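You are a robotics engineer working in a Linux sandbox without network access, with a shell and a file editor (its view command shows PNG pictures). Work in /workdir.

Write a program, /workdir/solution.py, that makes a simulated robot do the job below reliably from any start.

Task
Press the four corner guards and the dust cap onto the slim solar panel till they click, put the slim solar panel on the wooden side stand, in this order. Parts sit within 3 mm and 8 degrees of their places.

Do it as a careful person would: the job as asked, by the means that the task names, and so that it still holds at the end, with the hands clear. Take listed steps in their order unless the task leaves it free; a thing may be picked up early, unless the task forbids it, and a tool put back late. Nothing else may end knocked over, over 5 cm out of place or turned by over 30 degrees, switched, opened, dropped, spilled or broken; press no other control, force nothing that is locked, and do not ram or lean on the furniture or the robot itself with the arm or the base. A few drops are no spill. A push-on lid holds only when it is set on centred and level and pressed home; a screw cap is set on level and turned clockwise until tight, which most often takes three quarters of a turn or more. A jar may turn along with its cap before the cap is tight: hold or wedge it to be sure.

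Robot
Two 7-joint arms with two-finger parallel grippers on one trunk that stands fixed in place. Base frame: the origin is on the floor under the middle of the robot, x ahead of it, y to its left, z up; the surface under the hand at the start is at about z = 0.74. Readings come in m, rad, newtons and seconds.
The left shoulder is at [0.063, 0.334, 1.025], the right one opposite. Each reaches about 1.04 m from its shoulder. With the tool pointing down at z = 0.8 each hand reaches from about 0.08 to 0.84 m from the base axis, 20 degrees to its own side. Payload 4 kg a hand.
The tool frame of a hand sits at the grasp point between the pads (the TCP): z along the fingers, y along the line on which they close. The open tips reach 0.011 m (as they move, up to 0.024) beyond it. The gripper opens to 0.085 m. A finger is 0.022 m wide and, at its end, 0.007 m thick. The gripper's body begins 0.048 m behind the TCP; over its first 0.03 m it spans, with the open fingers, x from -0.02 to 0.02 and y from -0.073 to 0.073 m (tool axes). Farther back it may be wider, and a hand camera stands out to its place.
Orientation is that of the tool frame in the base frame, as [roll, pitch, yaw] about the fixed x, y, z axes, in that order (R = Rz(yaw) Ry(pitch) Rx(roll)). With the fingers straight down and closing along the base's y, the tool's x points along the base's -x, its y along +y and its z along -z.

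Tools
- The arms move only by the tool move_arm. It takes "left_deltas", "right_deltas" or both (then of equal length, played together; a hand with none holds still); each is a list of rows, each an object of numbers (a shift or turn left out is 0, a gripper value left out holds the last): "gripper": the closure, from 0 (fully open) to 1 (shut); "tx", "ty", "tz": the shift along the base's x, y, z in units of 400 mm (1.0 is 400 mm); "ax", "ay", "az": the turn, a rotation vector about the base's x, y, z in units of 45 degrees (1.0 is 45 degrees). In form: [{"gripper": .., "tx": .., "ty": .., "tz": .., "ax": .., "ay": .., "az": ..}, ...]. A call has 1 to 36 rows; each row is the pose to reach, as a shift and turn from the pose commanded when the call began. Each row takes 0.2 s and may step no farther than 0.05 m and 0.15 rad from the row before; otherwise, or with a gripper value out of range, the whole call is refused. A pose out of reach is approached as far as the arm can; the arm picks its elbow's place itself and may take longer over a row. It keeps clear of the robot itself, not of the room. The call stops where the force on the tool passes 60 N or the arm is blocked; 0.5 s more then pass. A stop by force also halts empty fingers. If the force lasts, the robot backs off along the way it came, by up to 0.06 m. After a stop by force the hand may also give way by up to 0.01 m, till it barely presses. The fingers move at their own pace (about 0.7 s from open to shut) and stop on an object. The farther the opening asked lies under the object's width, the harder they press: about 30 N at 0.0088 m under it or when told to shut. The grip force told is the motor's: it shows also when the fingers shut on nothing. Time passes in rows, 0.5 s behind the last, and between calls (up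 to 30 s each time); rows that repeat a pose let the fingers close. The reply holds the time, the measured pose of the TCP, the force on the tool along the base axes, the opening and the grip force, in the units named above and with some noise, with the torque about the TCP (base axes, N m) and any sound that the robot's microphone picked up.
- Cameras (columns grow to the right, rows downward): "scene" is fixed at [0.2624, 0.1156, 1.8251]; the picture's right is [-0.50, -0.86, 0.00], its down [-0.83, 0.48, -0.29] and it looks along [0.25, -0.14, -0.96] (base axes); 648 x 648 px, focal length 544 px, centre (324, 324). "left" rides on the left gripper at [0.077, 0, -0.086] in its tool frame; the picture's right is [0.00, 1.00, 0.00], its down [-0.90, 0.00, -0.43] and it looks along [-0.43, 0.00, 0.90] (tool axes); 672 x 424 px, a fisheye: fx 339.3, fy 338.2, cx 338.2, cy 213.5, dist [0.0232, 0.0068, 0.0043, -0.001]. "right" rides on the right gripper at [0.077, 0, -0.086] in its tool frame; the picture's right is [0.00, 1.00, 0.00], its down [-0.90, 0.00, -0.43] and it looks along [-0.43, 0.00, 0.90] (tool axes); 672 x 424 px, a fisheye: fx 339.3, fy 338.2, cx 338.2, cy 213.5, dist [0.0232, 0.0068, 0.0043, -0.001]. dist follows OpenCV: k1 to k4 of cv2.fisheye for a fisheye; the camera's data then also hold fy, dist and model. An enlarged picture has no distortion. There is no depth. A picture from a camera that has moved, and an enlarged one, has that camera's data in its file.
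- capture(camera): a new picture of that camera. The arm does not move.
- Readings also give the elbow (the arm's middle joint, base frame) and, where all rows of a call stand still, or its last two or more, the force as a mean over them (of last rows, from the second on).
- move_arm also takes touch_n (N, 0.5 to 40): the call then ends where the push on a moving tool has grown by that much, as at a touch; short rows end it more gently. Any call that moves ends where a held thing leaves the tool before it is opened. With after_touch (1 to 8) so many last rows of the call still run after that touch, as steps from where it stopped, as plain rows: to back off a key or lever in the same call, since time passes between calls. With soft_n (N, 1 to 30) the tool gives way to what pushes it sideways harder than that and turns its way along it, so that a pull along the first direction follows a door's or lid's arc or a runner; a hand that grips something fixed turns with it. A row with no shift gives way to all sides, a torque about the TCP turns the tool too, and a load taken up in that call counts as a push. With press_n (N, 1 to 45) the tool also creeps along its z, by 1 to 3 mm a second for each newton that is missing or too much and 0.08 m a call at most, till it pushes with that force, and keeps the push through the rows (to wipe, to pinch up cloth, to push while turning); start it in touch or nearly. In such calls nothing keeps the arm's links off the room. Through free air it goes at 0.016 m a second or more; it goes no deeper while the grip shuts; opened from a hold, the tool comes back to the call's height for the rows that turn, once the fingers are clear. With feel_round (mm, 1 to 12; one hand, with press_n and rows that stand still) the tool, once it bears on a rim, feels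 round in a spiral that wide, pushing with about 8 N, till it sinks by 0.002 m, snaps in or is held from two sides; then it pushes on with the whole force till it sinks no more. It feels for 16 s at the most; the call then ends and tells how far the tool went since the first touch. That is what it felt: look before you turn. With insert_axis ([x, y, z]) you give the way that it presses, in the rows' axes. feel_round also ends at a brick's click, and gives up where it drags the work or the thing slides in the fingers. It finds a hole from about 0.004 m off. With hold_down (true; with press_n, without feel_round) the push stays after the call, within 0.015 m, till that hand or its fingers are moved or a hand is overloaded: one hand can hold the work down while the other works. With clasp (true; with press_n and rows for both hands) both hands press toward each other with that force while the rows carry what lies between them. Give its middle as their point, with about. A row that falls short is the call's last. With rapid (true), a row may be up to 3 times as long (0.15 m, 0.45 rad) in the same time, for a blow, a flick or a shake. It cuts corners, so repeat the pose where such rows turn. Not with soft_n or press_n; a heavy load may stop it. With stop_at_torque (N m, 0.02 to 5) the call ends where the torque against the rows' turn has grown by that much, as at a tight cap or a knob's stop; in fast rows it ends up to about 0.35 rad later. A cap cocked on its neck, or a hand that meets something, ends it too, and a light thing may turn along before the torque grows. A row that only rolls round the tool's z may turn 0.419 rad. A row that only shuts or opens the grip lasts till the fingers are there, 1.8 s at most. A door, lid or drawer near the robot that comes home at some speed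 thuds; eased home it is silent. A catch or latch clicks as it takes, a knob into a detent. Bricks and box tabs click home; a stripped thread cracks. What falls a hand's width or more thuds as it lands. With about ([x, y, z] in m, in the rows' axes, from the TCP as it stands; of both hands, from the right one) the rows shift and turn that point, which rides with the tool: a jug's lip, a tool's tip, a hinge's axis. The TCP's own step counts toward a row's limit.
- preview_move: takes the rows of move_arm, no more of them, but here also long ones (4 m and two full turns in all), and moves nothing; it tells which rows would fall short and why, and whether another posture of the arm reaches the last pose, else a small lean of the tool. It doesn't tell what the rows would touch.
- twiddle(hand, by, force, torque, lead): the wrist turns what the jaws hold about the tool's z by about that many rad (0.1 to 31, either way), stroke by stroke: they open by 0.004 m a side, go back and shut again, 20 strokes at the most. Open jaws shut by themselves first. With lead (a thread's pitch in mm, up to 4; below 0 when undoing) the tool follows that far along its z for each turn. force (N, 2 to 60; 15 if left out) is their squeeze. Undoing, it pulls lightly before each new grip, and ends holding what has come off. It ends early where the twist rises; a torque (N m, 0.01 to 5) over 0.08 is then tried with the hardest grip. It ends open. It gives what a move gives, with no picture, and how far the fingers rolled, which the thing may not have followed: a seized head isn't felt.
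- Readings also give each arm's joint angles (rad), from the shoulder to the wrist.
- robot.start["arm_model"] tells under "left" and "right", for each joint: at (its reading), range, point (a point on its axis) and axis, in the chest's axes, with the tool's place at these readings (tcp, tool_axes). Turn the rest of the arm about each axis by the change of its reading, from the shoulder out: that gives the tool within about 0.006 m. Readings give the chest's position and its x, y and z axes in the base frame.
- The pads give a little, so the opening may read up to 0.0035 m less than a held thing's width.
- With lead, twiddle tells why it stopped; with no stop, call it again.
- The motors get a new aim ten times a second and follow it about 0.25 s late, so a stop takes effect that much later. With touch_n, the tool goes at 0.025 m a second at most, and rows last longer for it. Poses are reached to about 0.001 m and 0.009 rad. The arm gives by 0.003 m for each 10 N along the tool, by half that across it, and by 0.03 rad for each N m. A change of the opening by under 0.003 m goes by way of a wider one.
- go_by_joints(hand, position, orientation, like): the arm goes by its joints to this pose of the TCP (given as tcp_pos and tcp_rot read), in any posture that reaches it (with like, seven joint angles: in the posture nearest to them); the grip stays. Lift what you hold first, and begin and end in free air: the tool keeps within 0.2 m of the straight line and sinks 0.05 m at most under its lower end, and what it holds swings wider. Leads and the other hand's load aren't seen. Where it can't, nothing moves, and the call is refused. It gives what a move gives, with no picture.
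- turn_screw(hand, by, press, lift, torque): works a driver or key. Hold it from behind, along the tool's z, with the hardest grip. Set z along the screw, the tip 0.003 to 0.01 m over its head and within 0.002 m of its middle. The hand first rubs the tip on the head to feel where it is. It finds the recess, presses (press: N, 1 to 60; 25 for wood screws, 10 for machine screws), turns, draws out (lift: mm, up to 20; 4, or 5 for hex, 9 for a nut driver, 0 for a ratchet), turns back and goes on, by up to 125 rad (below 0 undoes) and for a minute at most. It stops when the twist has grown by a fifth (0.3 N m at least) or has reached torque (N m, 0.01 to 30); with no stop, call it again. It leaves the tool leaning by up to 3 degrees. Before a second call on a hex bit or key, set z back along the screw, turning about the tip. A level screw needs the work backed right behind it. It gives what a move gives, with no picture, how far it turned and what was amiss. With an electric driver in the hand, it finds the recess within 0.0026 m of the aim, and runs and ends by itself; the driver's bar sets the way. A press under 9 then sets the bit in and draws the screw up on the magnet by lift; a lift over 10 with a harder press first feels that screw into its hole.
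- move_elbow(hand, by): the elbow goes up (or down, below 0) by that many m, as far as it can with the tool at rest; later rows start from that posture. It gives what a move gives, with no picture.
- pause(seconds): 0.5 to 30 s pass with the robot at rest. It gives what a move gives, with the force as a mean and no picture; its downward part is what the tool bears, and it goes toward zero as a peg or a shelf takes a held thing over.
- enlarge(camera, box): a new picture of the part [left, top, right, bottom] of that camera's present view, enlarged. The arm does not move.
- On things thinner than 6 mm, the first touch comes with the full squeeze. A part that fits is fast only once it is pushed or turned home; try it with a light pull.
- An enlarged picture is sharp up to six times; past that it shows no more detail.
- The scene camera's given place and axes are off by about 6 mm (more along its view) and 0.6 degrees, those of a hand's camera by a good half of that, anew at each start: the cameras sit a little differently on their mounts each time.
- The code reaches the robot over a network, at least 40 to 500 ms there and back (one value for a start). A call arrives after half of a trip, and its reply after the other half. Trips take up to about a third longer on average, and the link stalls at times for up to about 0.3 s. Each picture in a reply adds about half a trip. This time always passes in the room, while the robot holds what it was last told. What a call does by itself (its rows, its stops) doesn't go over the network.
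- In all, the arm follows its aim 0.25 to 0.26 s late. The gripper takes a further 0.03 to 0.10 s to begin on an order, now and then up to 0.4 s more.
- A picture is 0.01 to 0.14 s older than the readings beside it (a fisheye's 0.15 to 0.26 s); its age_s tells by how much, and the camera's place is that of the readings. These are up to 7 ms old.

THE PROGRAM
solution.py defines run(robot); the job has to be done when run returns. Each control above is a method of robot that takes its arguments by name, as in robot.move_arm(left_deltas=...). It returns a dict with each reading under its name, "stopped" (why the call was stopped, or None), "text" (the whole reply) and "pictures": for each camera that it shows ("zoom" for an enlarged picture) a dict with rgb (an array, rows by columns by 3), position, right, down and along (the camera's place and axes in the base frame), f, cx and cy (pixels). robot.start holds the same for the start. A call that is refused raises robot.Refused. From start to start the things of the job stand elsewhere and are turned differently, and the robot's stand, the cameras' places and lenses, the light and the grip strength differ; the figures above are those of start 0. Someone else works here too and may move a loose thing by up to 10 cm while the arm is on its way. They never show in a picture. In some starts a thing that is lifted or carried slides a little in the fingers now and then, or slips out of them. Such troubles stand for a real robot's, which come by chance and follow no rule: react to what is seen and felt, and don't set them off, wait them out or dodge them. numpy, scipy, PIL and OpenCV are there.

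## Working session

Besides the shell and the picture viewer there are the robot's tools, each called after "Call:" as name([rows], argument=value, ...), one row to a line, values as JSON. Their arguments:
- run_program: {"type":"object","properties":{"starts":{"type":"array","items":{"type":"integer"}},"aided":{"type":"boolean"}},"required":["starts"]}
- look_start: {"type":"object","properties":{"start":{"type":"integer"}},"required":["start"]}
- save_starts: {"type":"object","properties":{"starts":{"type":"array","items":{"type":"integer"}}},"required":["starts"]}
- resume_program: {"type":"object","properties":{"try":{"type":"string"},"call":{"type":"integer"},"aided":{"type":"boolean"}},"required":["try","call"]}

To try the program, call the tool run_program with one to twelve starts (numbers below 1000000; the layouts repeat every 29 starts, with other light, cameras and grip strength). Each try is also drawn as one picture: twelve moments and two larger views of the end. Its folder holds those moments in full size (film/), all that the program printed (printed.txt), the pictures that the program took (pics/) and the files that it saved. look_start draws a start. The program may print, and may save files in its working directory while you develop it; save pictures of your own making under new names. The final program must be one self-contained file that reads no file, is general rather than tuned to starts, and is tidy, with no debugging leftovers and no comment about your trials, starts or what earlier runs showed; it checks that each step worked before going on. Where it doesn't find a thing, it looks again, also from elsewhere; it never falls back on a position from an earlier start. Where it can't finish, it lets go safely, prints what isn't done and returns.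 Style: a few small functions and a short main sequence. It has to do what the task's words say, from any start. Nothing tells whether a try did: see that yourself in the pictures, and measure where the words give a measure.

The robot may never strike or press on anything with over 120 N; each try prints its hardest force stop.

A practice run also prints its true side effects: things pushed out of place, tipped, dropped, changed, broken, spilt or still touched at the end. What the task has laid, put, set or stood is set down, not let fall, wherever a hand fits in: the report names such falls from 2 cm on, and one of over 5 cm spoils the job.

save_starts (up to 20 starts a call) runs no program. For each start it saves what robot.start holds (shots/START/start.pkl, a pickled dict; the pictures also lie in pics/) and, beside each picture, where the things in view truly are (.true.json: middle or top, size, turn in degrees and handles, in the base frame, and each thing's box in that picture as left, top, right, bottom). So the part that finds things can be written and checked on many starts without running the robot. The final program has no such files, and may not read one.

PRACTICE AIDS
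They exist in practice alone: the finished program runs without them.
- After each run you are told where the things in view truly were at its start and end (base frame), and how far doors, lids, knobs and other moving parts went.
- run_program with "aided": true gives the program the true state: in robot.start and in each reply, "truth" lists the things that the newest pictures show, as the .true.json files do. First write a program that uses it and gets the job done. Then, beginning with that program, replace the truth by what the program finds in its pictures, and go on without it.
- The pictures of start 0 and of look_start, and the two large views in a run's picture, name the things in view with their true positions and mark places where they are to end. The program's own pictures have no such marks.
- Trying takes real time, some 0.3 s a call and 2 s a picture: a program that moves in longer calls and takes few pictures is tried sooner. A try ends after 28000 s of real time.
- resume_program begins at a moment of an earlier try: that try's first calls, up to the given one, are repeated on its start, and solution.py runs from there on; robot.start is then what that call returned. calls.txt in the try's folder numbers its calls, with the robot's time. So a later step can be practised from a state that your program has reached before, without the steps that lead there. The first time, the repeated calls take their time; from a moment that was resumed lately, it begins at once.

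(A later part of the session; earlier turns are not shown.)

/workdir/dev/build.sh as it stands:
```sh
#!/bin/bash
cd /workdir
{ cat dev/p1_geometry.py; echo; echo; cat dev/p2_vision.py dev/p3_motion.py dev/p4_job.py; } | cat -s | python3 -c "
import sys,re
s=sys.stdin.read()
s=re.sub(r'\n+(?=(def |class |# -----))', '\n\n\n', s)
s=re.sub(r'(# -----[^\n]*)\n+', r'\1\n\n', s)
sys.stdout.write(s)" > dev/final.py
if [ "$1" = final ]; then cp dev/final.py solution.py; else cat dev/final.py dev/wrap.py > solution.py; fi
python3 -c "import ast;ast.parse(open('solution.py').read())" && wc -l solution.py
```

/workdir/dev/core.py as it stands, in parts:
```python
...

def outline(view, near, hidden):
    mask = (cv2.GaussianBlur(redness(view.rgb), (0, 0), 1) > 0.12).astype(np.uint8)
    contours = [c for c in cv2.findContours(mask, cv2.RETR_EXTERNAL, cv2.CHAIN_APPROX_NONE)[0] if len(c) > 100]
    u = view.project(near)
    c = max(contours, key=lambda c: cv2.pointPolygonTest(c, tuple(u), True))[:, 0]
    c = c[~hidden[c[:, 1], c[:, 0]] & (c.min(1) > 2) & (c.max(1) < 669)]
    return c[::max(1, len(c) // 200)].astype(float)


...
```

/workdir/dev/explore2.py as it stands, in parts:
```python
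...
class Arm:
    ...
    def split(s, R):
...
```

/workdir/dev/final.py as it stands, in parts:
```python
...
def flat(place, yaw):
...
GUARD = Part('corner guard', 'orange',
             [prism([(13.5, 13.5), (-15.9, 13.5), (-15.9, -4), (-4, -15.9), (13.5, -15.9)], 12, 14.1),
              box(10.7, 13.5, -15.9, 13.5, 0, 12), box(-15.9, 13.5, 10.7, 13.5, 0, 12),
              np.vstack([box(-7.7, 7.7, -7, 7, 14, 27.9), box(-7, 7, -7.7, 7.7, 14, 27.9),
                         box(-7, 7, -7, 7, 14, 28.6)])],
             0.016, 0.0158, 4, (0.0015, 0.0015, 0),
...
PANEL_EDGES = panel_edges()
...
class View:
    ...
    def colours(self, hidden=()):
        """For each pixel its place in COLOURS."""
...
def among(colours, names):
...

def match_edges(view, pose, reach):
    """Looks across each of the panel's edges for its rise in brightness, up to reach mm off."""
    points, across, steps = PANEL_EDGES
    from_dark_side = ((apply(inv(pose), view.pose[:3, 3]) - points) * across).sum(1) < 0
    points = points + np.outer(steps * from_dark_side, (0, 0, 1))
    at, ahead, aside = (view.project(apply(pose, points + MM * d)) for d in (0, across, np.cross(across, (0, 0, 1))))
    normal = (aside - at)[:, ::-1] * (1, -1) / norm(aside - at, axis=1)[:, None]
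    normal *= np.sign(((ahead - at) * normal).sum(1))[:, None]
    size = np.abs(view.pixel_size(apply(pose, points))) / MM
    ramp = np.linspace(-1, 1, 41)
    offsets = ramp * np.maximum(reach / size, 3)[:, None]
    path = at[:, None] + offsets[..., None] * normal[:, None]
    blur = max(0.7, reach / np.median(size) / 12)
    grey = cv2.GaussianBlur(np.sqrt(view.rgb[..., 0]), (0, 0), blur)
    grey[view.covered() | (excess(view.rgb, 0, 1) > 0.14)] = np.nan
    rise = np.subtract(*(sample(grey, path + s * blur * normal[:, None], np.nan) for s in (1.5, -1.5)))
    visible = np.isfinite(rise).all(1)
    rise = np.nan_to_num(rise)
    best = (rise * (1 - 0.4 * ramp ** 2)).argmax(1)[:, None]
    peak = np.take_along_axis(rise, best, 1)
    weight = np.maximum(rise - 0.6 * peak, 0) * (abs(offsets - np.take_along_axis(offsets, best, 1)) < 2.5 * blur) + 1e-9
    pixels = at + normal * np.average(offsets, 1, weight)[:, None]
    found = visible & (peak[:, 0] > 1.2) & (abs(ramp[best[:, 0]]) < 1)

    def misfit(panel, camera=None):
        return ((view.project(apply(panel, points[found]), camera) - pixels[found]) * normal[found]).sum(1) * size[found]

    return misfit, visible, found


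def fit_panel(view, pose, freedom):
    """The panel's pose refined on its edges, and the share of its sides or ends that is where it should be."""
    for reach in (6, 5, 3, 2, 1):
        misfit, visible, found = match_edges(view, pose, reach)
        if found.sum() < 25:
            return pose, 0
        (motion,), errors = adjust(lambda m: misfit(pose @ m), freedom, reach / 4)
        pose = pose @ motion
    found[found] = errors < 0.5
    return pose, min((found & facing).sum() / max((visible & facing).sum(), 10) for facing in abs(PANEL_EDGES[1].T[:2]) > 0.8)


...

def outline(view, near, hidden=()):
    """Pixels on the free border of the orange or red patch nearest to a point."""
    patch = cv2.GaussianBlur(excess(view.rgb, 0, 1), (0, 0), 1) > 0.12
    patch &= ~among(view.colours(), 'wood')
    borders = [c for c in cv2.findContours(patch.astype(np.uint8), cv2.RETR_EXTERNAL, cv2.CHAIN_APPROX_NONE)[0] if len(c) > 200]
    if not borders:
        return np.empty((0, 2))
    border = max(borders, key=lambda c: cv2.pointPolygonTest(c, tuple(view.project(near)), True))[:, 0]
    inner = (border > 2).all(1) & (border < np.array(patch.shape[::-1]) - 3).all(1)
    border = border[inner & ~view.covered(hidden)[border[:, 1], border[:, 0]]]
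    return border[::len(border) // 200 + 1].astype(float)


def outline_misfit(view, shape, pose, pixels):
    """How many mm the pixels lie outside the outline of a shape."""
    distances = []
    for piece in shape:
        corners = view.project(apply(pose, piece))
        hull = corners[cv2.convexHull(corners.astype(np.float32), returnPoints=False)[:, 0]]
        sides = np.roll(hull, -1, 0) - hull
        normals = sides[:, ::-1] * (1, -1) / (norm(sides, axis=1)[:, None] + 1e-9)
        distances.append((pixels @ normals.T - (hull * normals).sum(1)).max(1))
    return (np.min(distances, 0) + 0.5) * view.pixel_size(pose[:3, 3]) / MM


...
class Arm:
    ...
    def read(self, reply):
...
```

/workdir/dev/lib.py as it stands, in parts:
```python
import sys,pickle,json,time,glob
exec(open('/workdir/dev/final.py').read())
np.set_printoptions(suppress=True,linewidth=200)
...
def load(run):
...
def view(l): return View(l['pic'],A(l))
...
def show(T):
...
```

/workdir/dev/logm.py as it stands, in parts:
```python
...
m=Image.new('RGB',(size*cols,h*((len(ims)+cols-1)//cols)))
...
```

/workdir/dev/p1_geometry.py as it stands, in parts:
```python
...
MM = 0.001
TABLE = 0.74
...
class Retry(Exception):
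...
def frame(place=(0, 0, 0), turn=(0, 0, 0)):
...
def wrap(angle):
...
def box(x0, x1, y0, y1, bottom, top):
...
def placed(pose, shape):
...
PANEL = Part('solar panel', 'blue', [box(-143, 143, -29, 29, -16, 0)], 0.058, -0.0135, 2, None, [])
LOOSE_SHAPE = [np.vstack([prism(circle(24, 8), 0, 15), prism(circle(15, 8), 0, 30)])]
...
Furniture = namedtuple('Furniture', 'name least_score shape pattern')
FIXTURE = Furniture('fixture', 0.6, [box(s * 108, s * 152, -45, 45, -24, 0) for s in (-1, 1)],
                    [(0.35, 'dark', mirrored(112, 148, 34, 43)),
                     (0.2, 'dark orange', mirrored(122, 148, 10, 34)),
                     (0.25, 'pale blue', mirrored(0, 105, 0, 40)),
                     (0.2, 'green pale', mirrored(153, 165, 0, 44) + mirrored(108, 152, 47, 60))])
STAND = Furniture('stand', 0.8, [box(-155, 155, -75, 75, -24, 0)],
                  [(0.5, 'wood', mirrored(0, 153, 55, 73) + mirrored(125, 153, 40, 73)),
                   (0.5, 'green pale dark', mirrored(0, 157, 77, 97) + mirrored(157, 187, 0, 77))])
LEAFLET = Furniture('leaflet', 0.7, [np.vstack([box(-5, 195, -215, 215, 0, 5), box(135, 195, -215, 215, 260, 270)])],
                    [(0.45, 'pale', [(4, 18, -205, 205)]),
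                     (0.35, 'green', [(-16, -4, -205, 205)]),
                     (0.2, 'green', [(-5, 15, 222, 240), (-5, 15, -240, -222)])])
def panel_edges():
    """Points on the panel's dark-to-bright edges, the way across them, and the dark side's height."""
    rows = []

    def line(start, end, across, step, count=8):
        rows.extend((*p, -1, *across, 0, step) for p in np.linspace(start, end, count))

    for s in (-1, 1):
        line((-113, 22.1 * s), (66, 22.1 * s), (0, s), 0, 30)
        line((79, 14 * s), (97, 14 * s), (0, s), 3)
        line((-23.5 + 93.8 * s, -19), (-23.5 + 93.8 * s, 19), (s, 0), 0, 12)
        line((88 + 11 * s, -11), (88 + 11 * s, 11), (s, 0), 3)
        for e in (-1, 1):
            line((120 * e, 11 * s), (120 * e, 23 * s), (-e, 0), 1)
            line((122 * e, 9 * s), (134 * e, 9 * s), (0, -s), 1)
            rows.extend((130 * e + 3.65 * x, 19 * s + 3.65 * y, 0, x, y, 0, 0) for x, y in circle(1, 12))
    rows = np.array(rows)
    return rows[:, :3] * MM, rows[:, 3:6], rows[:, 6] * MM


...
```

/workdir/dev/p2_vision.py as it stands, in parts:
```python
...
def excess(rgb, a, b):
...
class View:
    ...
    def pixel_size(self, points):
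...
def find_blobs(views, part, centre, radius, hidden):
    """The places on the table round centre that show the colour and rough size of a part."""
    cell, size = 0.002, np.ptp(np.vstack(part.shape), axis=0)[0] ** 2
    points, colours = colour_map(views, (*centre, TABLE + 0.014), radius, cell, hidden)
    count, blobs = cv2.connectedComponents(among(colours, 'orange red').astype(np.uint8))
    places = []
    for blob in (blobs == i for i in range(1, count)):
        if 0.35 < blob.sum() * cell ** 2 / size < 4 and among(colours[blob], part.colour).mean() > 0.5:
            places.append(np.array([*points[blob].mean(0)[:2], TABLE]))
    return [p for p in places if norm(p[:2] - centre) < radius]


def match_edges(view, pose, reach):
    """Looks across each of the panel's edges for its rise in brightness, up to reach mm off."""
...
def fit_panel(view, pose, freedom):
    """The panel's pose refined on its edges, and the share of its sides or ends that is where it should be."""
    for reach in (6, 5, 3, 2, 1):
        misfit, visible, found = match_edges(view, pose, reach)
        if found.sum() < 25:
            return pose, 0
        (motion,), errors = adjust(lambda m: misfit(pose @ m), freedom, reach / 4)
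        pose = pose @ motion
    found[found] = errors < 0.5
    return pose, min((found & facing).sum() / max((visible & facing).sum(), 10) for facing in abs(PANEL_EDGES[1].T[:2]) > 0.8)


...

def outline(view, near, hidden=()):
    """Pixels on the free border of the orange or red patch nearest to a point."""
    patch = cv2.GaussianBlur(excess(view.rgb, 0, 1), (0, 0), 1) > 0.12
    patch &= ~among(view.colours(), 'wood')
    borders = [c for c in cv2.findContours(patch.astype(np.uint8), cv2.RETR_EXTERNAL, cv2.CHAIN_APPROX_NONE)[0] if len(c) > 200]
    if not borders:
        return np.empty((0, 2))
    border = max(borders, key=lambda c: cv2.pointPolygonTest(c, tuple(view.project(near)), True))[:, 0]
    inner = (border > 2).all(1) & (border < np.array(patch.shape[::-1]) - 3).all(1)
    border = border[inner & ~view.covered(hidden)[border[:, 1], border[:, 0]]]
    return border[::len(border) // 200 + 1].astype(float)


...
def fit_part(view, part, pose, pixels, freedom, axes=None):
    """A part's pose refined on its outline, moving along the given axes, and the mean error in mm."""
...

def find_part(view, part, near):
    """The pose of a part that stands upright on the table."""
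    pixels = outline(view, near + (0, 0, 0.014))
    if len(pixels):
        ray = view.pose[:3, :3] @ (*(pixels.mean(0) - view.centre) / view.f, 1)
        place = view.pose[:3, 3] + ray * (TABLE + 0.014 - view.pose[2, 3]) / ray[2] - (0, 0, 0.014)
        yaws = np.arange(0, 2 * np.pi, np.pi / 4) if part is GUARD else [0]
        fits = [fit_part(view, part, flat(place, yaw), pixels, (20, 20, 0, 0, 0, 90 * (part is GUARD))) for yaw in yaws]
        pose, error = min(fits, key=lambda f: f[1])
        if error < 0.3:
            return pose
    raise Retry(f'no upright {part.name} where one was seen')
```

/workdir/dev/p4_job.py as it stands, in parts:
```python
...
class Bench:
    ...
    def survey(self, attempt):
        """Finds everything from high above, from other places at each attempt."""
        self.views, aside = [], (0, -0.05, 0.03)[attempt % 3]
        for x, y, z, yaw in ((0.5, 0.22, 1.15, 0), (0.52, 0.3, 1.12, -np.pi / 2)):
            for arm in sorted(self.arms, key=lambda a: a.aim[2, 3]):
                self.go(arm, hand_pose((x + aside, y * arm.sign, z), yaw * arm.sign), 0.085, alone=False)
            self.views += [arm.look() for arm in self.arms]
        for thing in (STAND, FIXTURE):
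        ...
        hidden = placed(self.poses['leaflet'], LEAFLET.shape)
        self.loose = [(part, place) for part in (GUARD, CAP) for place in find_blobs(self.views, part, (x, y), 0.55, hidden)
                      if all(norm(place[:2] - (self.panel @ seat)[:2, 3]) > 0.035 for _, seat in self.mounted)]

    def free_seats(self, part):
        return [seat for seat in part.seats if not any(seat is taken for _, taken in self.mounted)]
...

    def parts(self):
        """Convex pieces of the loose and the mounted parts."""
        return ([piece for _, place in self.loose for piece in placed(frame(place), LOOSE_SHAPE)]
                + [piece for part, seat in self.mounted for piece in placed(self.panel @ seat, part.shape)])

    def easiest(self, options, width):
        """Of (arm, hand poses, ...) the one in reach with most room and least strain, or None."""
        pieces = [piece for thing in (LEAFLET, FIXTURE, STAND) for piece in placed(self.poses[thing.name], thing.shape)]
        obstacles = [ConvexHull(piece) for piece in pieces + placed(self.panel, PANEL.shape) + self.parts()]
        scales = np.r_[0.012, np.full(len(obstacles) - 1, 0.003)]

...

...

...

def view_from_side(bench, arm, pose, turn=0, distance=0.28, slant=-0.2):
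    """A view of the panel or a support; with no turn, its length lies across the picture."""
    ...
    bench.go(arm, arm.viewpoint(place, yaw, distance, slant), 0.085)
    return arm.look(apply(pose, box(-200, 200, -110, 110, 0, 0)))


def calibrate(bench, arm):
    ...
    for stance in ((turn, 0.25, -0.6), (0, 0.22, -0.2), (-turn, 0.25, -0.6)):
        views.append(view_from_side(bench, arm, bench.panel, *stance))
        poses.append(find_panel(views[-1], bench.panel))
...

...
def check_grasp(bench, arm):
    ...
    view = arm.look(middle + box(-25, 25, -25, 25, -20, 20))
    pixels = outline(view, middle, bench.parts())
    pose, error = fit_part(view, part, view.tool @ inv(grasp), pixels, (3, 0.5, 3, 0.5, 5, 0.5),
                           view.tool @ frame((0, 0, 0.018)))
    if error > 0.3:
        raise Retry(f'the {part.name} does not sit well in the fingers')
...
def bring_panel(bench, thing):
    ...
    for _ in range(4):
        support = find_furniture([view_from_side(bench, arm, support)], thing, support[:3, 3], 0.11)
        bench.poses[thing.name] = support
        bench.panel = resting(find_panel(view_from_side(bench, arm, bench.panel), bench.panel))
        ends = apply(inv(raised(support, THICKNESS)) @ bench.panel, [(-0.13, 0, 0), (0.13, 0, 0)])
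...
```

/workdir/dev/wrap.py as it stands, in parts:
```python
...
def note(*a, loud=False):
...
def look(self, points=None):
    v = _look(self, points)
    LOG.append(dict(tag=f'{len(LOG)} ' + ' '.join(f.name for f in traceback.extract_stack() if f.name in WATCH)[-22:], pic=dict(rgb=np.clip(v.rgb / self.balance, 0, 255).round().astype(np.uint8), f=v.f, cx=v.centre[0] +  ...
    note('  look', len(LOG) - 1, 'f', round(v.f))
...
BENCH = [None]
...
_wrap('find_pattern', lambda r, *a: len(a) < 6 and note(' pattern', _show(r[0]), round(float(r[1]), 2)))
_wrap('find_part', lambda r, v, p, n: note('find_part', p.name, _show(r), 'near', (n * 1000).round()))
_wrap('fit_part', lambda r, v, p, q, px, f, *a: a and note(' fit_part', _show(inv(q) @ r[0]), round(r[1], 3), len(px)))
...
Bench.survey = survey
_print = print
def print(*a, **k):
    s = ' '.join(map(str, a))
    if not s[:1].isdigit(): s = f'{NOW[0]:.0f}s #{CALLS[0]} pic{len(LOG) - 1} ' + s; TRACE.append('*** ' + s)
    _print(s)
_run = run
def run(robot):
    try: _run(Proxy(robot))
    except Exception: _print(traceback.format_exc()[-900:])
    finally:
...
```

Call:
run_program(starts=[2,0])

```text
start 2: the program ran to its end; ended at 942 s after 400 calls; force stops 0; side effects: none; picture: runs/011_start2/film.png
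truly, at the start (base frame, m): corner guard middle [0.668, 0.135, 0.754], turned -163.0 degrees; corner guard middle [0.375, -0.002, 0.754], turned 137.0 degrees; corner guard middle [0.428, 0.112, 0.754], turned -40.0 degrees; corner guard middle [0.406, 0.213, 0.754], turned 152.0 degrees; dust cap middle [0.347, 0.073, 0.748], turned -33.0 degrees; slim solar panel middle [0.558, 0.098, 0.777], turned -90.0 degrees; wooden side stand top [0.518, -0.247, 0.764], turned -90.0 degrees
truly, at the end (base frame, m): corner guard middle [0.541, 0.226, 0.784], turned 90.0 degrees; corner guard middle [0.375, -0.002, 0.754], turned 137.0 degrees; corner guard middle [0.428, 0.112, 0.754], turned -40.0 degrees; corner guard middle [0.576, 0.226, 0.784], turned 0.0 degrees; dust cap middle [0.347, 0.073, 0.748], turned -33.0 degrees; slim solar panel middle [0.558, 0.097, 0.777], turned -90.0 degrees; wooden side stand top [0.518, -0.247, 0.764], turned -90.0 degrees; spring plunger middle [0.418, -0.497, 0.773], turned -90.0 degrees; spring plunger middle [0.468, -0.497, 0.773], turned -90.0 degrees; spring plunger middle [0.518, -0.497, 0.773], turned -90.0 degrees; spring plunger middle [0.568, -0.497, 0.773], turned -90.0 degrees; plunger holder middle [0.518, -0.497, 0.748], turned -90.0 degrees; spring plunger middle [0.618, -0.497, 0.773], turned -90.0 degrees; union nut middle [0.403, -0.646, 0.747], turned 90.0 degrees; union nut middle [0.411, -0.713, 0.747], turned 90.0 degrees
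46s #19 pic8 Looking again: the panel is not where it was seen.
106s #43 pic17 Looking again: the panel is not where it was seen.
168s #69 pic26 Looking again: the panel is not where it was seen.
285s #130 pic42 Looking again: no upright corner guard where one was seen.
380s #187 pic52 Looking again: no upright corner guard where one was seen.
436s #209 pic59 Looking again: no upright corner guard where one was seen.
491s #229 pic66 Looking again: no upright corner guard where one was seen.
546s #249 pic73 Looking again: no upright corner guard where one was seen.
602s #271 pic80 Looking again: no upright corner guard where one was seen.
657s #291 pic87 Looking again: no upright corner guard where one was seen.
712s #311 pic94 Looking again: no upright corner guard where one was seen.
768s #333 pic101 Looking again: no upright corner guard where one was seen.
824s #353 pic108 Looking again: no upright corner guard where one was seen.
878s #373 pic115 Looking again: no upright corner guard where one was seen.
934s #395 pic122 Looking again: no upright corner guard where one was seen.
938s #399 pic122 Not done: 2 corner guards and 1 dust caps are still to be pressed on, and the panel is not on the stand.

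start 0: the program ran to its end; ended at 846 s after 330 calls; force stops 0; side effects: none; picture: runs/011_start0/film.png
truly, at the start (base frame, m): corner guard middle [0.451, 0.119, 0.754], turned 29.0 degrees; corner guard middle [0.811, 0.245, 0.754], turned -11.0 degrees; corner guard middle [0.435, 0.209, 0.754], turned 117.0 degrees; corner guard middle [0.377, -0.033, 0.754], turned 56.0 degrees; dust cap middle [0.442, -0.124, 0.748], turned 173.0 degrees; slim solar panel middle [0.609, 0.047, 0.757], turned 58.0 degrees; wooden side stand top [0.518, -0.347, 0.764], turned -90.0 degrees; black plug middle [0.654, 0.544, 0.746], turned -90.0 degrees; leaflet middle [0.866, -0.111, 0.873], turned -88.0 degrees
truly, at the end (base frame, m): corner guard middle [0.451, 0.119, 0.754], turned 29.0 degrees; corner guard middle [0.811, 0.245, 0.754], turned -11.0 degrees; corner guard middle [0.435, 0.209, 0.754], turned 117.0 degrees; corner guard middle [0.377, -0.033, 0.754], turned 56.0 degrees; dust cap middle [0.442, -0.124, 0.748], turned 173.0 degrees; slim solar panel middle [0.556, -0.002, 0.777], turned 90.0 degrees; wooden side stand top [0.518, -0.347, 0.764], turned -90.0 degrees; spring plunger middle [0.418, -0.597, 0.773], turned -90.0 degrees; spring plunger middle [0.468, -0.597, 0.773], turned -90.0 degrees; spring plunger middle [0.518, -0.597, 0.773], turned -90.0 degrees; spring plunger middle [0.568, -0.597, 0.773], turned -90.0 degrees; plunger holder middle [0.518, -0.597, 0.748], turned -90.0 degrees; spring plunger middle [0.618, -0.597, 0.773], turned -90.0 degrees; black plug middle [0.654, 0.544, 0.746], turned -90.0 degrees; union nut middle [0.403, -0.746, 0.747], turned 90.0 degrees
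81s #40 pic12 Looking again: the panel is not where it was seen.
125s #57 pic18 Looking again: the panel is not where it was seen.
183s #79 pic26 Looking again: the panel is not where it was seen.
231s #97 pic32 Looking again: the panel is not where it was seen.
289s #119 pic40 Looking again: the panel is not where it was seen.
346s #141 pic48 Looking again: the panel is not where it was seen.
403s #163 pic56 Looking again: the panel is not where it was seen.
460s #185 pic64 Looking again: the panel is not where it was seen.
518s #207 pic72 Looking again: the panel is not where it was seen.
564s #224 pic78 Looking again: the panel is not where it was seen.
621s #245 pic86 Looking again: the panel is not where it was seen.
678s #266 pic94 Looking again: the panel is not where it was seen.
734s #287 pic102 Looking again: the panel is not where it was seen.
791s #308 pic110 Looking again: the panel is not where it was seen.
837s #325 pic116 Looking again: the panel is not where it was seen.
842s #329 pic116 Not done: 4 corner guards and 1 dust caps are still to be pressed on, and the panel is not on the stand.
```

```bash
cd /workdir; for r in 011_start2 011_start0; do grep -B5 '\*\*\*' runs/$r/trace.txt | grep -v ' mv ' | cut -c1-130 | head -26; done; python3 dev/logm.py runs/011_start2/log.pkl v/a.png 4 380 8 17 26 42;  python3 dev/logm.py runs/011_start0/log.pkl v/b.png 4 380 12 18 26 32; python3 -c "
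from PIL import Image
a,b=Image.open('v/a.png'),Image.open('v/b.png'); m=Image.new('RGB',(a.width,a.height*2)); m.paste(a,(0,0)); m.paste(b,(0,a.height)); m.save('v/m.png')"
```

```text
46s #19  fit_panel [561.9  97.3 777.4][  0.4  -0.  -89.9] 0.68
46s #19  fit_panel [562.1  97.7 772.2][  1.1   3.6 -89.7] 0.51
46s #19  fit_panel [561.9 105.  775.7][-1.9 -2.3 90.3] 0.21
46s #19  fit_panel [561.9  97.3 777.4][  0.4  -0.  -89.9] 0.68
46s #19  fit_panel [561.9  97.3 777.4][-0.5 -0.  90.1] 0.52
*** 46s #19 pic8 Looking again: the panel is not where it was seen.
--
106s #43  fit_panel [561.5  97.5 776.9][  0.5  -0.1 -89.9] 0.67
106s #43  fit_panel [561.6  97.9 771.6][  0.7   3.5 -89.7] 0.5
106s #43  fit_panel [563.2  97.7 765.5][-4.7 -4.5 90.9] 0.27
106s #43  fit_panel [561.5  97.5 776.9][  0.5  -0.1 -89.9] 0.67
106s #43  fit_panel [561.5  97.5 777.1][-0.5  0.  90.1] 0.5
*** 106s #43 pic17 Looking again: the panel is not where it was seen.
--
168s #69  fit_panel [561.8  97.1 777.1][  0.5  -0.1 -89.9] 0.66
168s #69  fit_panel [562.   97.5 771.9][  0.8   3.6 -89.7] 0.49
168s #69  fit_panel [561.7 109.  777. ][-1.3 -1.5 90.2] 0.2
168s #69  fit_panel [561.8  97.1 777.1][  0.5  -0.1 -89.9] 0.67
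168s #69  fit_panel [561.8  97.  777.2][-0.5  0.  90.1] 0.52
*** 168s #69 pic26 Looking again: the panel is not where it was seen.
--
285s #130   look 42 f 887
*** 285s #130 pic42 Looking again: no upright corner guard where one was seen.
--
380s #187   look 52 f 802
*** 380s #187 pic52 Looking again: no upright corner guard where one was seen.
81s #40  fit_panel [557.5  -1.3 779.3][-0.4 -1.4 89.4] 0.61
81s #40  fit_panel [556.5   0.5 771. ][ 0.8 -4.  89.2] 0.42
81s #40  fit_panel [553.7 -14.1 764. ][ -4.4   4.4 -91.5] 0.27
81s #40  fit_panel [557.5  -1.3 779.3][-0.4 -1.4 89.4] 0.61
81s #40  fit_panel [557.6  -3.4 779.9][  0.   3. -91.] 0.52
*** 81s #40 pic12 Looking again: the panel is not where it was seen.
--
125s #57  fit_panel [557.6  -0.9 779.6][-0.1 -1.5 89.4] 0.67
125s #57  fit_panel [556.1   1.2 768.7][ 1.6 -4.8 89.1] 0.47
125s #57  fit_panel [554.8  -7.2 756.7][ -0.8  -2.6 -90.3] 0.27
125s #57  fit_panel [557.6  -0.9 779.6][-0.1 -1.5 89.4] 0.67
125s #57  fit_panel [557.8  -2.9 780.3][  0.1   3.4 -91.1] 0.51
*** 125s #57 pic18 Looking again: the panel is not where it was seen.
--
183s #79  fit_panel [557.5  -1.4 779.5][-0.3 -1.3 89.4] 0.67
183s #79  fit_panel [556.6   0.3 771.2][ 0.7 -4.  89.2] 0.43
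183s #79  fit_panel [553.8 -14.3 764.2][ -4.1   4.3 -91.5] 0.28
183s #79  fit_panel [557.5  -1.4 779.5][-0.3 -1.3 89.4] 0.67
183s #79  fit_panel [557.7  -3.5 780. ][ -0.1   3.  -90.9] 0.5
*** 183s #79 pic26 Looking again: the panel is not where it was seen.
--
231s #97  fit_panel [557.6  -1.1 779.4][-0.2 -1.5 89.4] 0.66
231s #97  fit_panel [556.2   1.  768.4][ 1.8 -4.7 89.1] 0.47
231s #97  fit_panel [554.8  -7.5 756.4][ -0.6  -2.5 -90.2] 0.29
231s #97  fit_panel [557.6  -1.1 779.4][-0.2 -1.5 89.4] 0.66
231s #97  fit_panel [557.7  -1.3 779.7][ -0.1   1.6 -90.6] 0.46
```

View /workdir/v/m.png

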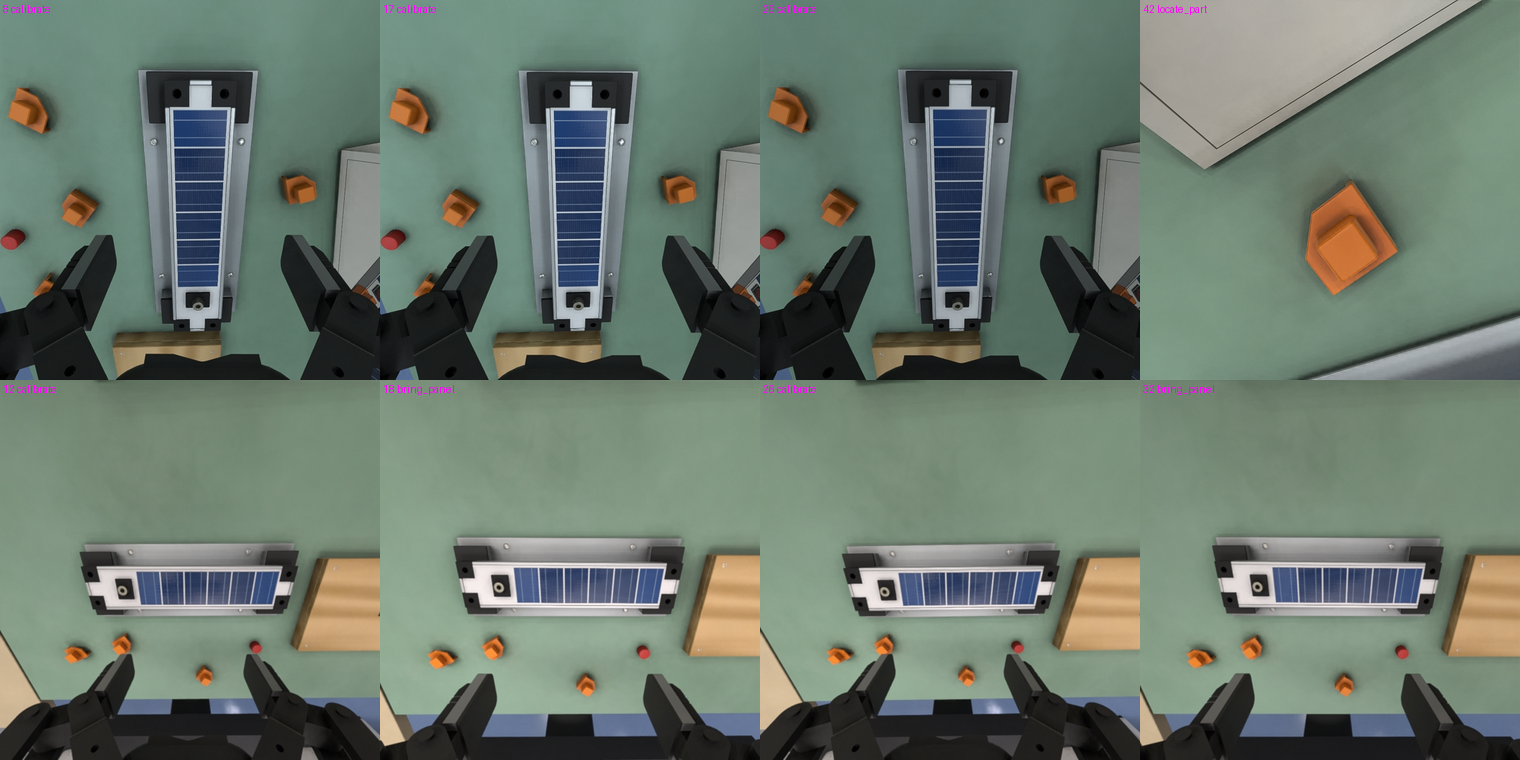

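```bash
cd /workdir && cat > dev/t8.py <<'E'
exec(open('dev/lib.py').read())
P,N,S=PANEL_EDGES
grp={'side':(abs(abs(P[:,1])-.0221)<1e-6)&(P[:,2]<0)&(abs(N[:,1])>.9),'cellend':(abs(N[:,0])>.9)&(S==0)&(P[:,2]<0),'conx':(S>.002)&(abs(N[:,0])>.9),'cony':(S>.002)&(abs(N[:,1])>.9),'blkx':(S==.001)&(abs(N[:,0])>.9),'blky':(S==.001)&(abs(N[:,1])>.9),'hole':P[:,2]==0}
for run,i,near in (('011_start2',8,flat((.5619,.0973,.7774),-1.569)),('011_start0',12,flat((.5575,-.0013,.7793),1.56)),('011_start0',18,flat((.5575,-.0013,.7793),1.56)),('009_start2',3,flat((.5575,.0966,.7762),-1.569))):
    v=view(load(run)[i]); pose,sh=fit_panel(v,near,(20,20,20,3,10,10)); m,vis,f=match_edges(v,pose,1); e=np.full(len(P),np.nan); e[f]=m(pose)
    print(run,i,show(pose),round(sh,2),'px',round(v.pixel_size(pose[:3,3])*1000,2))
    print('   ',{k:(int((vis&g).sum()),int((f&g).sum()),round(float(np.nanmean(e[g])),2) if (f&g).any() else None,round(float(np.nanstd(e[g])),2) if (f&g).any() else None) for k,g in grp.items()})
L=load('011_start2'); ims=[]
for i in (42,52,59):
    v=view(L[i]); near=np.array([.668,.135,.74]); px=outline(v,near+(0,0,.014))
    for fz in (0,3):
        r=min((fit_part(v,GUARD,flat(near,y),px,(20,20,fz,0,0,90)) for y in np.arange(8)*np.pi/4),key=lambda f:f[1]); print(i,show(r[0]),r[1])
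    im=L[i]['pic']['rgb'].copy()
    for p in px.astype(int): im[p[1],p[0]]=(0,0,255)
    c=px.mean(0).astype(int); ims.append(cv2.resize(im[c[1]-130:c[1]+130,c[0]-130:c[0]+130],None,fx=2,fy=2,interpolation=0))
cv2.imwrite('v/m.png',np.hstack(ims)[...,::-1])
E
python3 dev/t8.py
```

```text
011_start2 8 [561.9  97.3 777.4][  0.5  -0.  -89.9] 0.68 px 0.57
    {'side': (60, 60, -0.04, 0.06), 'cellend': (24, 24, 0.23, 0.37), 'conx': (16, 16, 0.25, 0.65), 'cony': (16, 16, 0.33, 0.06), 'blkx': (32, 32, -0.04, 0.03), 'blky': (29, 29, 0.12, 0.08), 'hole': (38, 38, 0.29, 0.26)}
011_start0 12 [557.5  -1.3 779.3][-0.4 -1.4 89.4] 0.61 px 0.77
    {'side': (60, 60, 0.06, 0.11), 'cellend': (24, 24, 0.1, 0.12), 'conx': (16, 16, 0.79, 0.42), 'cony': (16, 16, 0.75, 0.16), 'blkx': (32, 32, 0.18, 0.23), 'blky': (32, 32, 0.49, 0.2), 'hole': (48, 48, 0.64, 0.36)}
011_start0 18 [557.6  -0.9 779.6][-0.1 -1.5 89.4] 0.67 px 0.72
    {'side': (60, 60, 0.04, 0.17), 'cellend': (24, 24, 0.16, 0.13), 'conx': (16, 16, 0.74, 0.31), 'cony': (16, 16, 0.7, 0.22), 'blkx': (32, 32, 0.11, 0.11), 'blky': (32, 32, 0.42, 0.22), 'hole': (48, 48, 0.56, 0.29)}
009_start2 3 [557.5  96.6 776.2][ -0.   -0.7 -89.8] 0.92 px 0.64
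    {'side': (60, 60, -0.09, 0.09), 'cellend': (24, 24, 0.05, 0.02), 'conx': (16, 16, 0.53, 0.25), 'cony': (16, 16, 0.3, 0.1), 'blkx': (32, 32, 0.03, 0.05), 'blky': (32, 32, 0.14, 0.09), 'hole': (48, 48, 0.26, 0.1)}
42 [666.6 134.1 740. ][   0.     0.  -162.5] 0.33495264311342965
42 [665.7 134.4 736.1][   0.     0.  -162.4] 0.12328091808810206
52 [640.7 112.7 740. ][ 0.   0.  36.9] 101.41740010576406
52 [657.3  98.6 802. ][  0.    0.  -60.8] 75.69493406687732
59 [416.6 107.  740. ][  0.    0.  -46.4] 8.311433833640717
59 [646.6 111.8 765.4][ 0.   0.  37.1] 93.29891509411289
```

View /workdir/v/m.png

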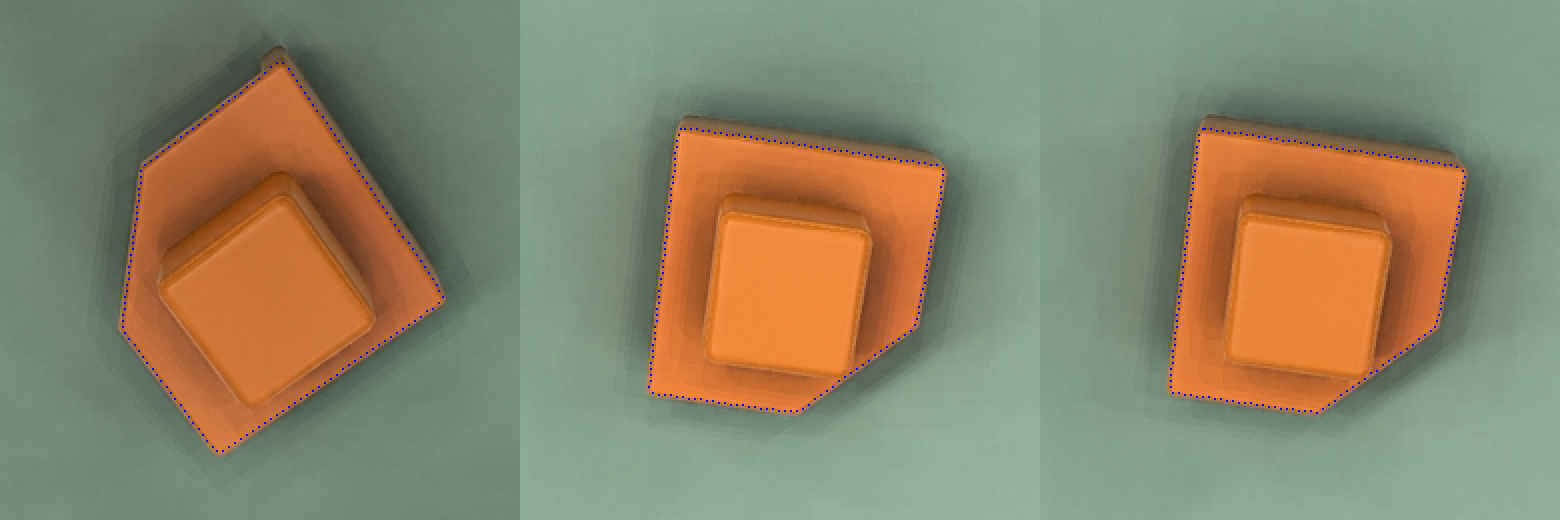

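```bash
cd /workdir && cat > dev/t9.py <<'E'
exec(open('dev/lib.py').read())
src=open('dev/final.py').read()
P,N,S=PANEL_EDGES
grp={'side':(abs(abs(P[:,1])-.0221)<1e-6)&(P[:,2]<0)&(abs(N[:,1])>.9),'cend':(abs(N[:,0])>.9)&(S==0)&(P[:,2]<0),'conx':(S>.002)&(abs(N[:,0])>.9),'cony':(S>.002)&(abs(N[:,1])>.9),'blkx':(S==.001)&(abs(N[:,0])>.9),'blky':(S==.001)&(abs(N[:,1])>.9),'hole':P[:,2]==0}
me=src[src.index('def match_edges'):src.index('def fit_panel')]
Ls={r:load(r) for r in ('011_start2','011_start0','009_start2')}
for ex in (0.5,1,2):
  exec(me.replace('np.sqrt(view.rgb[..., 0])',f'view.rgb[..., 0]**{ex}').replace('peak[:, 0] > 1.2',f'peak[:, 0] > {1.2 if ex<1 else 10 if ex==1 else 500}'))
  print('exp',ex)
  for run,i,near in (('011_start2',8,flat((.5619,.0973,.7774),-1.569)),('011_start0',12,flat((.5575,-.0013,.7793),1.56)),('009_start2',3,flat((.5575,.0966,.7762),-1.569)),('009_start2',11,flat((.558,.098,.78),-1.569))):
    v=view(Ls[run][i]); pose,sh=fit_panel(v,near,(20,20,20,3,10,10)); m,vis,f=match_edges(v,pose,1); e=np.full(len(P),np.nan); e[f]=m(pose)
    print(' ',show(pose),round(sh,2),' '.join(f'{k} {(f&g).sum()}/{(vis&g).sum()} {np.nanmean(e[g]):.2f}±{np.nanstd(e[g]):.2f}' for k,g in grp.items() if (f&g).any()))
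ou=src[src.index('def outline('):src.index('def outline_misfit')]
for th in (0.12,0.08,0.05):
  exec(ou.replace("    patch &= ~among(view.colours(), 'wood')\n",'').replace('> 0.12',f'> {th}')); o=[]
  for run,i,near,yaw in (('011_start2',42,(.6665,.134),-162),('011_start2',52,(.428,.112),-40),('009_start2',10,(.404,.212),152),('009_start2',16,(.428,.112),-40)):
    v=view(Ls[run][i]); near=np.array([*near,.74]); px=outline(v,near+(0,0,.014))
    r=[fit_part(v,GUARD,flat(near,np.radians(yaw+k)),px,(20,20,fz,0,0,90)) for fz,k in ((0,0),(5,0),(0,90),(0,180))]
    o.append(f'{r[0][1]:.2f} z{r[1][0][2,3]*1000:.1f} {r[1][1]:.2f} wrong {r[2][1]:.2f} {r[3][1]:.2f}')
  print(th,o)
E
python3 dev/t9.py
```

```text
exp 0.5
  [561.9  97.3 777.4][  0.5  -0.  -89.9] 0.68 side 60/60 -0.04±0.06 cend 24/24 0.23±0.37 conx 16/16 0.25±0.65 cony 16/16 0.33±0.06 blkx 32/32 -0.04±0.03 blky 29/29 0.12±0.08 hole 38/38 0.29±0.26
  [557.5  -1.3 779.3][-0.4 -1.4 89.4] 0.61 side 60/60 0.06±0.11 cend 24/24 0.10±0.12 conx 16/16 0.79±0.42 cony 16/16 0.75±0.16 blkx 32/32 0.18±0.23 blky 32/32 0.49±0.20 hole 48/48 0.64±0.36
  [557.5  96.6 776.2][ -0.   -0.7 -89.8] 0.92 side 60/60 -0.09±0.09 cend 24/24 0.05±0.02 conx 16/16 0.53±0.25 cony 16/16 0.30±0.10 blkx 32/32 0.03±0.05 blky 32/32 0.14±0.09 hole 48/48 0.26±0.10
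  [558.3  97.9 782.3][  0.2  -0.8 -89.9] 0.98 side 26/26 -0.01±0.04 cend 12/12 -0.15±0.00 blkx 16/16 -0.14±0.01 blky 16/16 -0.04±0.01 hole 24/24 0.07±0.15
exp 1
  [561.9  97.3 777.5][  0.5   0.1 -89.9] 0.81 side 60/60 -0.07±0.06 cend 24/24 0.14±0.42 conx 16/16 0.16±0.62 cony 16/16 0.26±0.06 blkx 32/32 -0.04±0.03 blky 29/29 0.06±0.07 hole 38/38 0.14±0.19
  [557.6  -1.  779.2][ 0.1 -1.  89.4] 0.83 side 60/60 0.03±0.08 cend 24/24 0.10±0.08 conx 16/16 0.60±0.34 cony 16/16 0.57±0.06 blkx 32/32 0.07±0.08 blky 32/32 0.31±0.12 hole 48/48 0.40±0.20
  [557.5  96.5 776.1][ -0.   -0.6 -89.8] 0.92 side 60/60 -0.13±0.09 cend 24/24 0.02±0.05 conx 16/16 0.45±0.21 cony 16/16 0.22±0.10 blkx 32/32 -0.02±0.07 blky 32/32 0.07±0.07 hole 48/48 0.15±0.08
  [558.3  97.8 782.3][  0.1  -0.8 -89.9] 0.98 side 26/26 -0.01±0.04 cend 12/12 -0.19±0.00 blkx 16/16 -0.14±0.01 blky 16/16 -0.06±0.02 hole 24/24 0.02±0.14
exp 2
  [561.9  97.3 777.8][  0.5   0.3 -89.8] 0.88 side 60/60 -0.11±0.07 cend 24/24 0.01±0.49 conx 16/16 0.00±0.58 cony 16/16 0.16±0.05 blkx 32/32 -0.05±0.03 blky 29/29 -0.04±0.06 hole 38/38 0.03±0.20
  [557.6  -0.4 779. ][ 0.3 -0.4 89.5] 0.99 side 60/60 -0.10±0.07 cend 24/24 -0.00±0.13 conx 16/16 0.26±0.17 cony 16/16 0.25±0.04 blkx 32/32 -0.03±0.05 blky 32/32 0.05±0.06 hole 48/48 0.09±0.11
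  [557.5  96.4 776. ][  0.   -0.5 -89.8] 0.96 side 60/60 -0.21±0.09 cend 24/24 -0.08±0.12 conx 16/16 0.33±0.17 cony 16/16 0.08±0.10 blkx 32/32 -0.10±0.08 blky 32/32 -0.04±0.06 hole 48/48 0.02±0.08
  [558.3  97.8 782.4][  0.   -0.8 -89.9] 1.0 side 26/26 -0.02±0.04 cend 12/12 -0.27±0.00 blkx 16/16 -0.13±0.01 blky 16/16 -0.11±0.02 hole 24/24 -0.08±0.09
0.12 ['0.20 z737.8 0.12 wrong 1.33 1.46', '0.32 z736.4 0.25 wrong 1.47 1.52', '0.12 z738.8 0.08 wrong 1.37 1.34', '0.27 z737.0 0.19 wrong 1.70 1.54']
0.08 ['0.11 z739.3 0.10 wrong 1.33 1.49', '0.24 z738.4 0.21 wrong 1.53 1.57', '0.07 z739.9 0.07 wrong 1.39 1.36', '0.20 z738.5 0.16 wrong 1.74 1.56']
0.05 ['0.09 z740.4 0.08 wrong 1.33 1.52', '0.14 z740.5 0.13 wrong 1.56 1.61', '0.10 z740.9 0.07 wrong 1.41 1.36', '0.13 z739.9 0.13 wrong 1.78 1.58']
```

```bash
cd /workdir && python3 - <<'E'
p=open('dev/p1_geometry.py').read()
p=p.replace("line((-113, 22.1 * s), (66, 22.1 * s)","line((-113, 22.2 * s), (66, 22.2 * s)").replace("-23.5 + 93.8 * s","-23.55 + 93.95 * s")
p=p.replace("STAND = Furniture('stand', 0.8, [box(-155, 155, -75, 75, -24, 0)],","STAND = Furniture('stand', 0.8, [box(-160, 160, -80, 80, -24, 0)],")
open('dev/p1_geometry.py','w').write(p)
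p=open('dev/p2_vision.py').read()
p=p.replace("np.sqrt(view.rgb[..., 0])","view.rgb[..., 0] ** 2").replace("peak[:, 0] > 1.2","peak[:, 0] > 500")
p=p.replace("found[found] = errors < 0.5","found[found] = errors < max(0.5, view.pixel_size(pose[:3, 3]) / MM)")
p=p.replace('''    patch = cv2.GaussianBlur(excess(view.rgb, 0, 1), (0, 0), 1) > 0.12
    patch &= ~among(view.colours(), 'wood')
''','''    rgb = cv2.GaussianBlur(view.rgb, (0, 0), 1)
    patch = (excess(rgb, 0, 1) > 0.06) & (excess(rgb, 0, 2) > 0.12)
''')
p=p.replace("def outline(view, near, hidden=()):","def outline(view, near, hidden):")
p=p.replace("def find_part(view, part, near):","def find_part(view, part, near, hidden):").replace("outline(view, near + (0, 0, 0.014))","outline(view, near + (0, 0, 0.014), hidden)")
p=p.replace("        if error < 0.3:\n            return pose","        if error < 0.5:\n            return pose")
p=p.replace('''            places.append(np.array([*points[blob].mean(0)[:2], TABLE]))
    return [p for p in places if norm(p[:2] - centre) < radius]
''','''            place = np.array([*points[blob].mean(0)[:2], TABLE])
            if norm(place[:2] - centre) < radius and all(norm(place - other) > 0.025 for other in places):
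                places.append(place)
    return places
''')
open('dev/p2_vision.py','w').write(p)
p=open('dev/p4_job.py').read()
p=p.replace('''    def parts(self):
        """Convex pieces of the loose and the mounted parts."""
        return ([piece for _, place in self.loose for piece in placed(frame(place), LOOSE_SHAPE)]
                + [piece for part, seat in self.mounted for piece in placed(self.panel @ seat, part.shape)])
''','''    def pieces(self, *furniture):
        """Convex pieces of this furniture and of the loose and the mounted parts."""
        things = ([(self.poses[thing.name], thing.shape) for thing in furniture]
                  + [(frame(place), LOOSE_SHAPE) for _, place in self.loose]
                  + [(self.panel @ seat, part.shape) for part, seat in self.mounted])
        return [piece for thing in things for piece in placed(*thing)]
''')
p=p.replace('''        pieces = [piece for thing in (LEAFLET, FIXTURE, STAND) for piece in placed(self.poses[thing.name], thing.shape)]
        obstacles = [ConvexHull(piece) for piece in pieces + placed(self.panel, PANEL.shape) + self.parts()]
''','''        obstacles = [ConvexHull(piece) for piece in self.pieces(LEAFLET, FIXTURE, STAND) + placed(self.panel, PANEL.shape)]
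''')
p=p.replace("part, place)\n\n\ndef locate_panel_end","part, place, bench.pieces(STAND))\n\n\ndef locate_panel_end")
p=p.replace("outline(view, middle, bench.parts())","outline(view, middle, bench.pieces(STAND))")
p=p.replace("    if error > 0.3:","    if error > 0.35:")
p=p.replace("def view_from_side(bench, arm, pose, turn=0, distance=0.28, slant=-0.2):","def view_from_side(bench, arm, pose, size, turn=0, distance=0.27, slant=-0.2):")
p=p.replace("box(-200, 200, -110, 110, 0, 0)","box(-size[0], size[0], -size[1], size[1], 0, 0)")
p=p.replace("view_from_side(bench, arm, bench.panel, *stance)","view_from_side(bench, arm, bench.panel, (155, 40), *stance)")
p=p.replace("view_from_side(bench, arm, support)]","view_from_side(bench, arm, support, (230, 110))]").replace("view_from_side(bench, arm, bench.panel), bench.panel)","view_from_side(bench, arm, bench.panel, (165, 50)), bench.panel)")
open('dev/p4_job.py','w').write(p)
p=open('dev/wrap.py').read()
p=p.replace("BENCH[0].parts() if BENCH[0].panel is not None","BENCH[0].pieces(STAND) if BENCH[0].panel is not None")
p=p.replace("lambda r, v, p, n: note('find_part'","lambda r, v, p, n, h: note('find_part'")
p=p.replace("    _print(s)\n","    _print(s[:230])\n    if 'Looking again' in s and 'nearer' not in s:\n        SAID.append(s.split('Looking again')[1][:40])\n        if SAID.count(SAID[-1]) >= PATIENCE: raise KeyboardInterrupt\n")
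p=p.replace("_print = print\n","_print = print\nSAID, PATIENCE = [], 2\n").replace("    except Exception:","    except KeyboardInterrupt: _print('aborted')\n    except Exception:")
open('dev/wrap.py','w').write(p)
E
dev/build.sh
```

```text
937 solution.py
```

Call:
run_program(starts=[2,0])

```text
start 2: the program ran to its end; ended at 267 s after 193 calls; force stops 0; side effects: none; picture: runs/012_start2/film.png
truly, at the start (base frame, m): corner guard middle [0.668, 0.135, 0.754], turned -163.0 degrees; corner guard middle [0.375, -0.002, 0.754], turned 137.0 degrees; corner guard middle [0.428, 0.112, 0.754], turned -40.0 degrees; corner guard middle [0.406, 0.213, 0.754], turned 152.0 degrees; dust cap middle [0.347, 0.073, 0.748], turned -33.0 degrees; slim solar panel middle [0.558, 0.098, 0.777], turned -90.0 degrees; wooden side stand top [0.518, -0.247, 0.764], turned -90.0 degrees
truly, at the end (base frame, m): corner guard middle [0.501, -0.118, 0.784], turned 90.0 degrees; corner guard middle [0.501, -0.376, 0.784], turned 180.0 degrees; corner guard middle [0.536, -0.376, 0.784], turned -90.0 degrees; corner guard middle [0.537, -0.118, 0.784], turned 0.0 degrees; dust cap middle [0.518, -0.335, 0.791], turned -33.0 degrees; slim solar panel middle [0.519, -0.247, 0.777], turned -90.0 degrees; wooden side stand top [0.518, -0.247, 0.764], turned -90.0 degrees; spring plunger middle [0.418, -0.497, 0.773], turned -90.0 degrees; spring plunger middle [0.468, -0.497, 0.773], turned -90.0 degrees; spring plunger middle [0.518, -0.497, 0.773], turned -90.0 degrees; spring plunger middle [0.568, -0.497, 0.773], turned -90.0 degrees; plunger holder middle [0.518, -0.497, 0.748], turned -90.0 degrees; spring plunger middle [0.618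, -0.497, 0.773], turned -90.0 degrees; union nut middle [0.403, -0.646, 0.747], turned 90.0 degrees; union nut middle [0.411, -0.713, 0.747], turned 90.0 degrees
263s #192 pic30 Done: all five parts have clicked in, and the panel lies on the stand.

start 0: the program ran to its end; ended at 452 s after 282 calls; force stops 0; side effects: none; picture: runs/012_start0/film.png
truly, at the start (base frame, m): corner guard middle [0.451, 0.119, 0.754], turned 29.0 degrees; corner guard middle [0.811, 0.245, 0.754], turned -11.0 degrees; corner guard middle [0.435, 0.209, 0.754], turned 117.0 degrees; corner guard middle [0.377, -0.033, 0.754], turned 56.0 degrees; dust cap middle [0.442, -0.124, 0.748], turned 173.0 degrees; slim solar panel middle [0.609, 0.047, 0.757], turned 58.0 degrees; wooden side stand top [0.518, -0.347, 0.764], turned -90.0 degrees; black plug middle [0.654, 0.544, 0.746], turned -90.0 degrees; leaflet middle [0.866, -0.111, 0.873], turned -88.0 degrees
truly, at the end (base frame, m): corner guard middle [0.537, -0.474, 0.784], turned -89.0 degrees; corner guard middle [0.502, -0.216, 0.784], turned 91.0 degrees; corner guard middle [0.538, -0.216, 0.784], turned 0.0 degrees; corner guard middle [0.502, -0.474, 0.784], turned -180.0 degrees; dust cap middle [0.52, -0.257, 0.791], turned 173.0 degrees; slim solar panel middle [0.52, -0.345, 0.777], turned 90.0 degrees; wooden side stand top [0.518, -0.347, 0.764], turned -90.0 degrees; spring plunger middle [0.418, -0.597, 0.773], turned -90.0 degrees; spring plunger middle [0.468, -0.597, 0.773], turned -90.0 degrees; spring plunger middle [0.518, -0.597, 0.773], turned -90.0 degrees; spring plunger middle [0.568, -0.597, 0.773], turned -90.0 degrees; plunger holder middle [0.518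, -0.597, 0.748], turned -90.0 degrees; spring plunger middle [0.618, -0.597, 0.773], turned -90.0 degrees; black plug middle [0.654, 0.544, 0.746], turned -90.0 degrees; union nut middle [0.403, -0.746, 0.747], turned 90.0 degrees
108s #57 pic14 Looking again: the fingers missed the corner guard.
286s #176 pic31 Looking again: the panel has moved.
448s #281 pic47 Done: all five parts have clicked in, and the panel lies on the stand.
```

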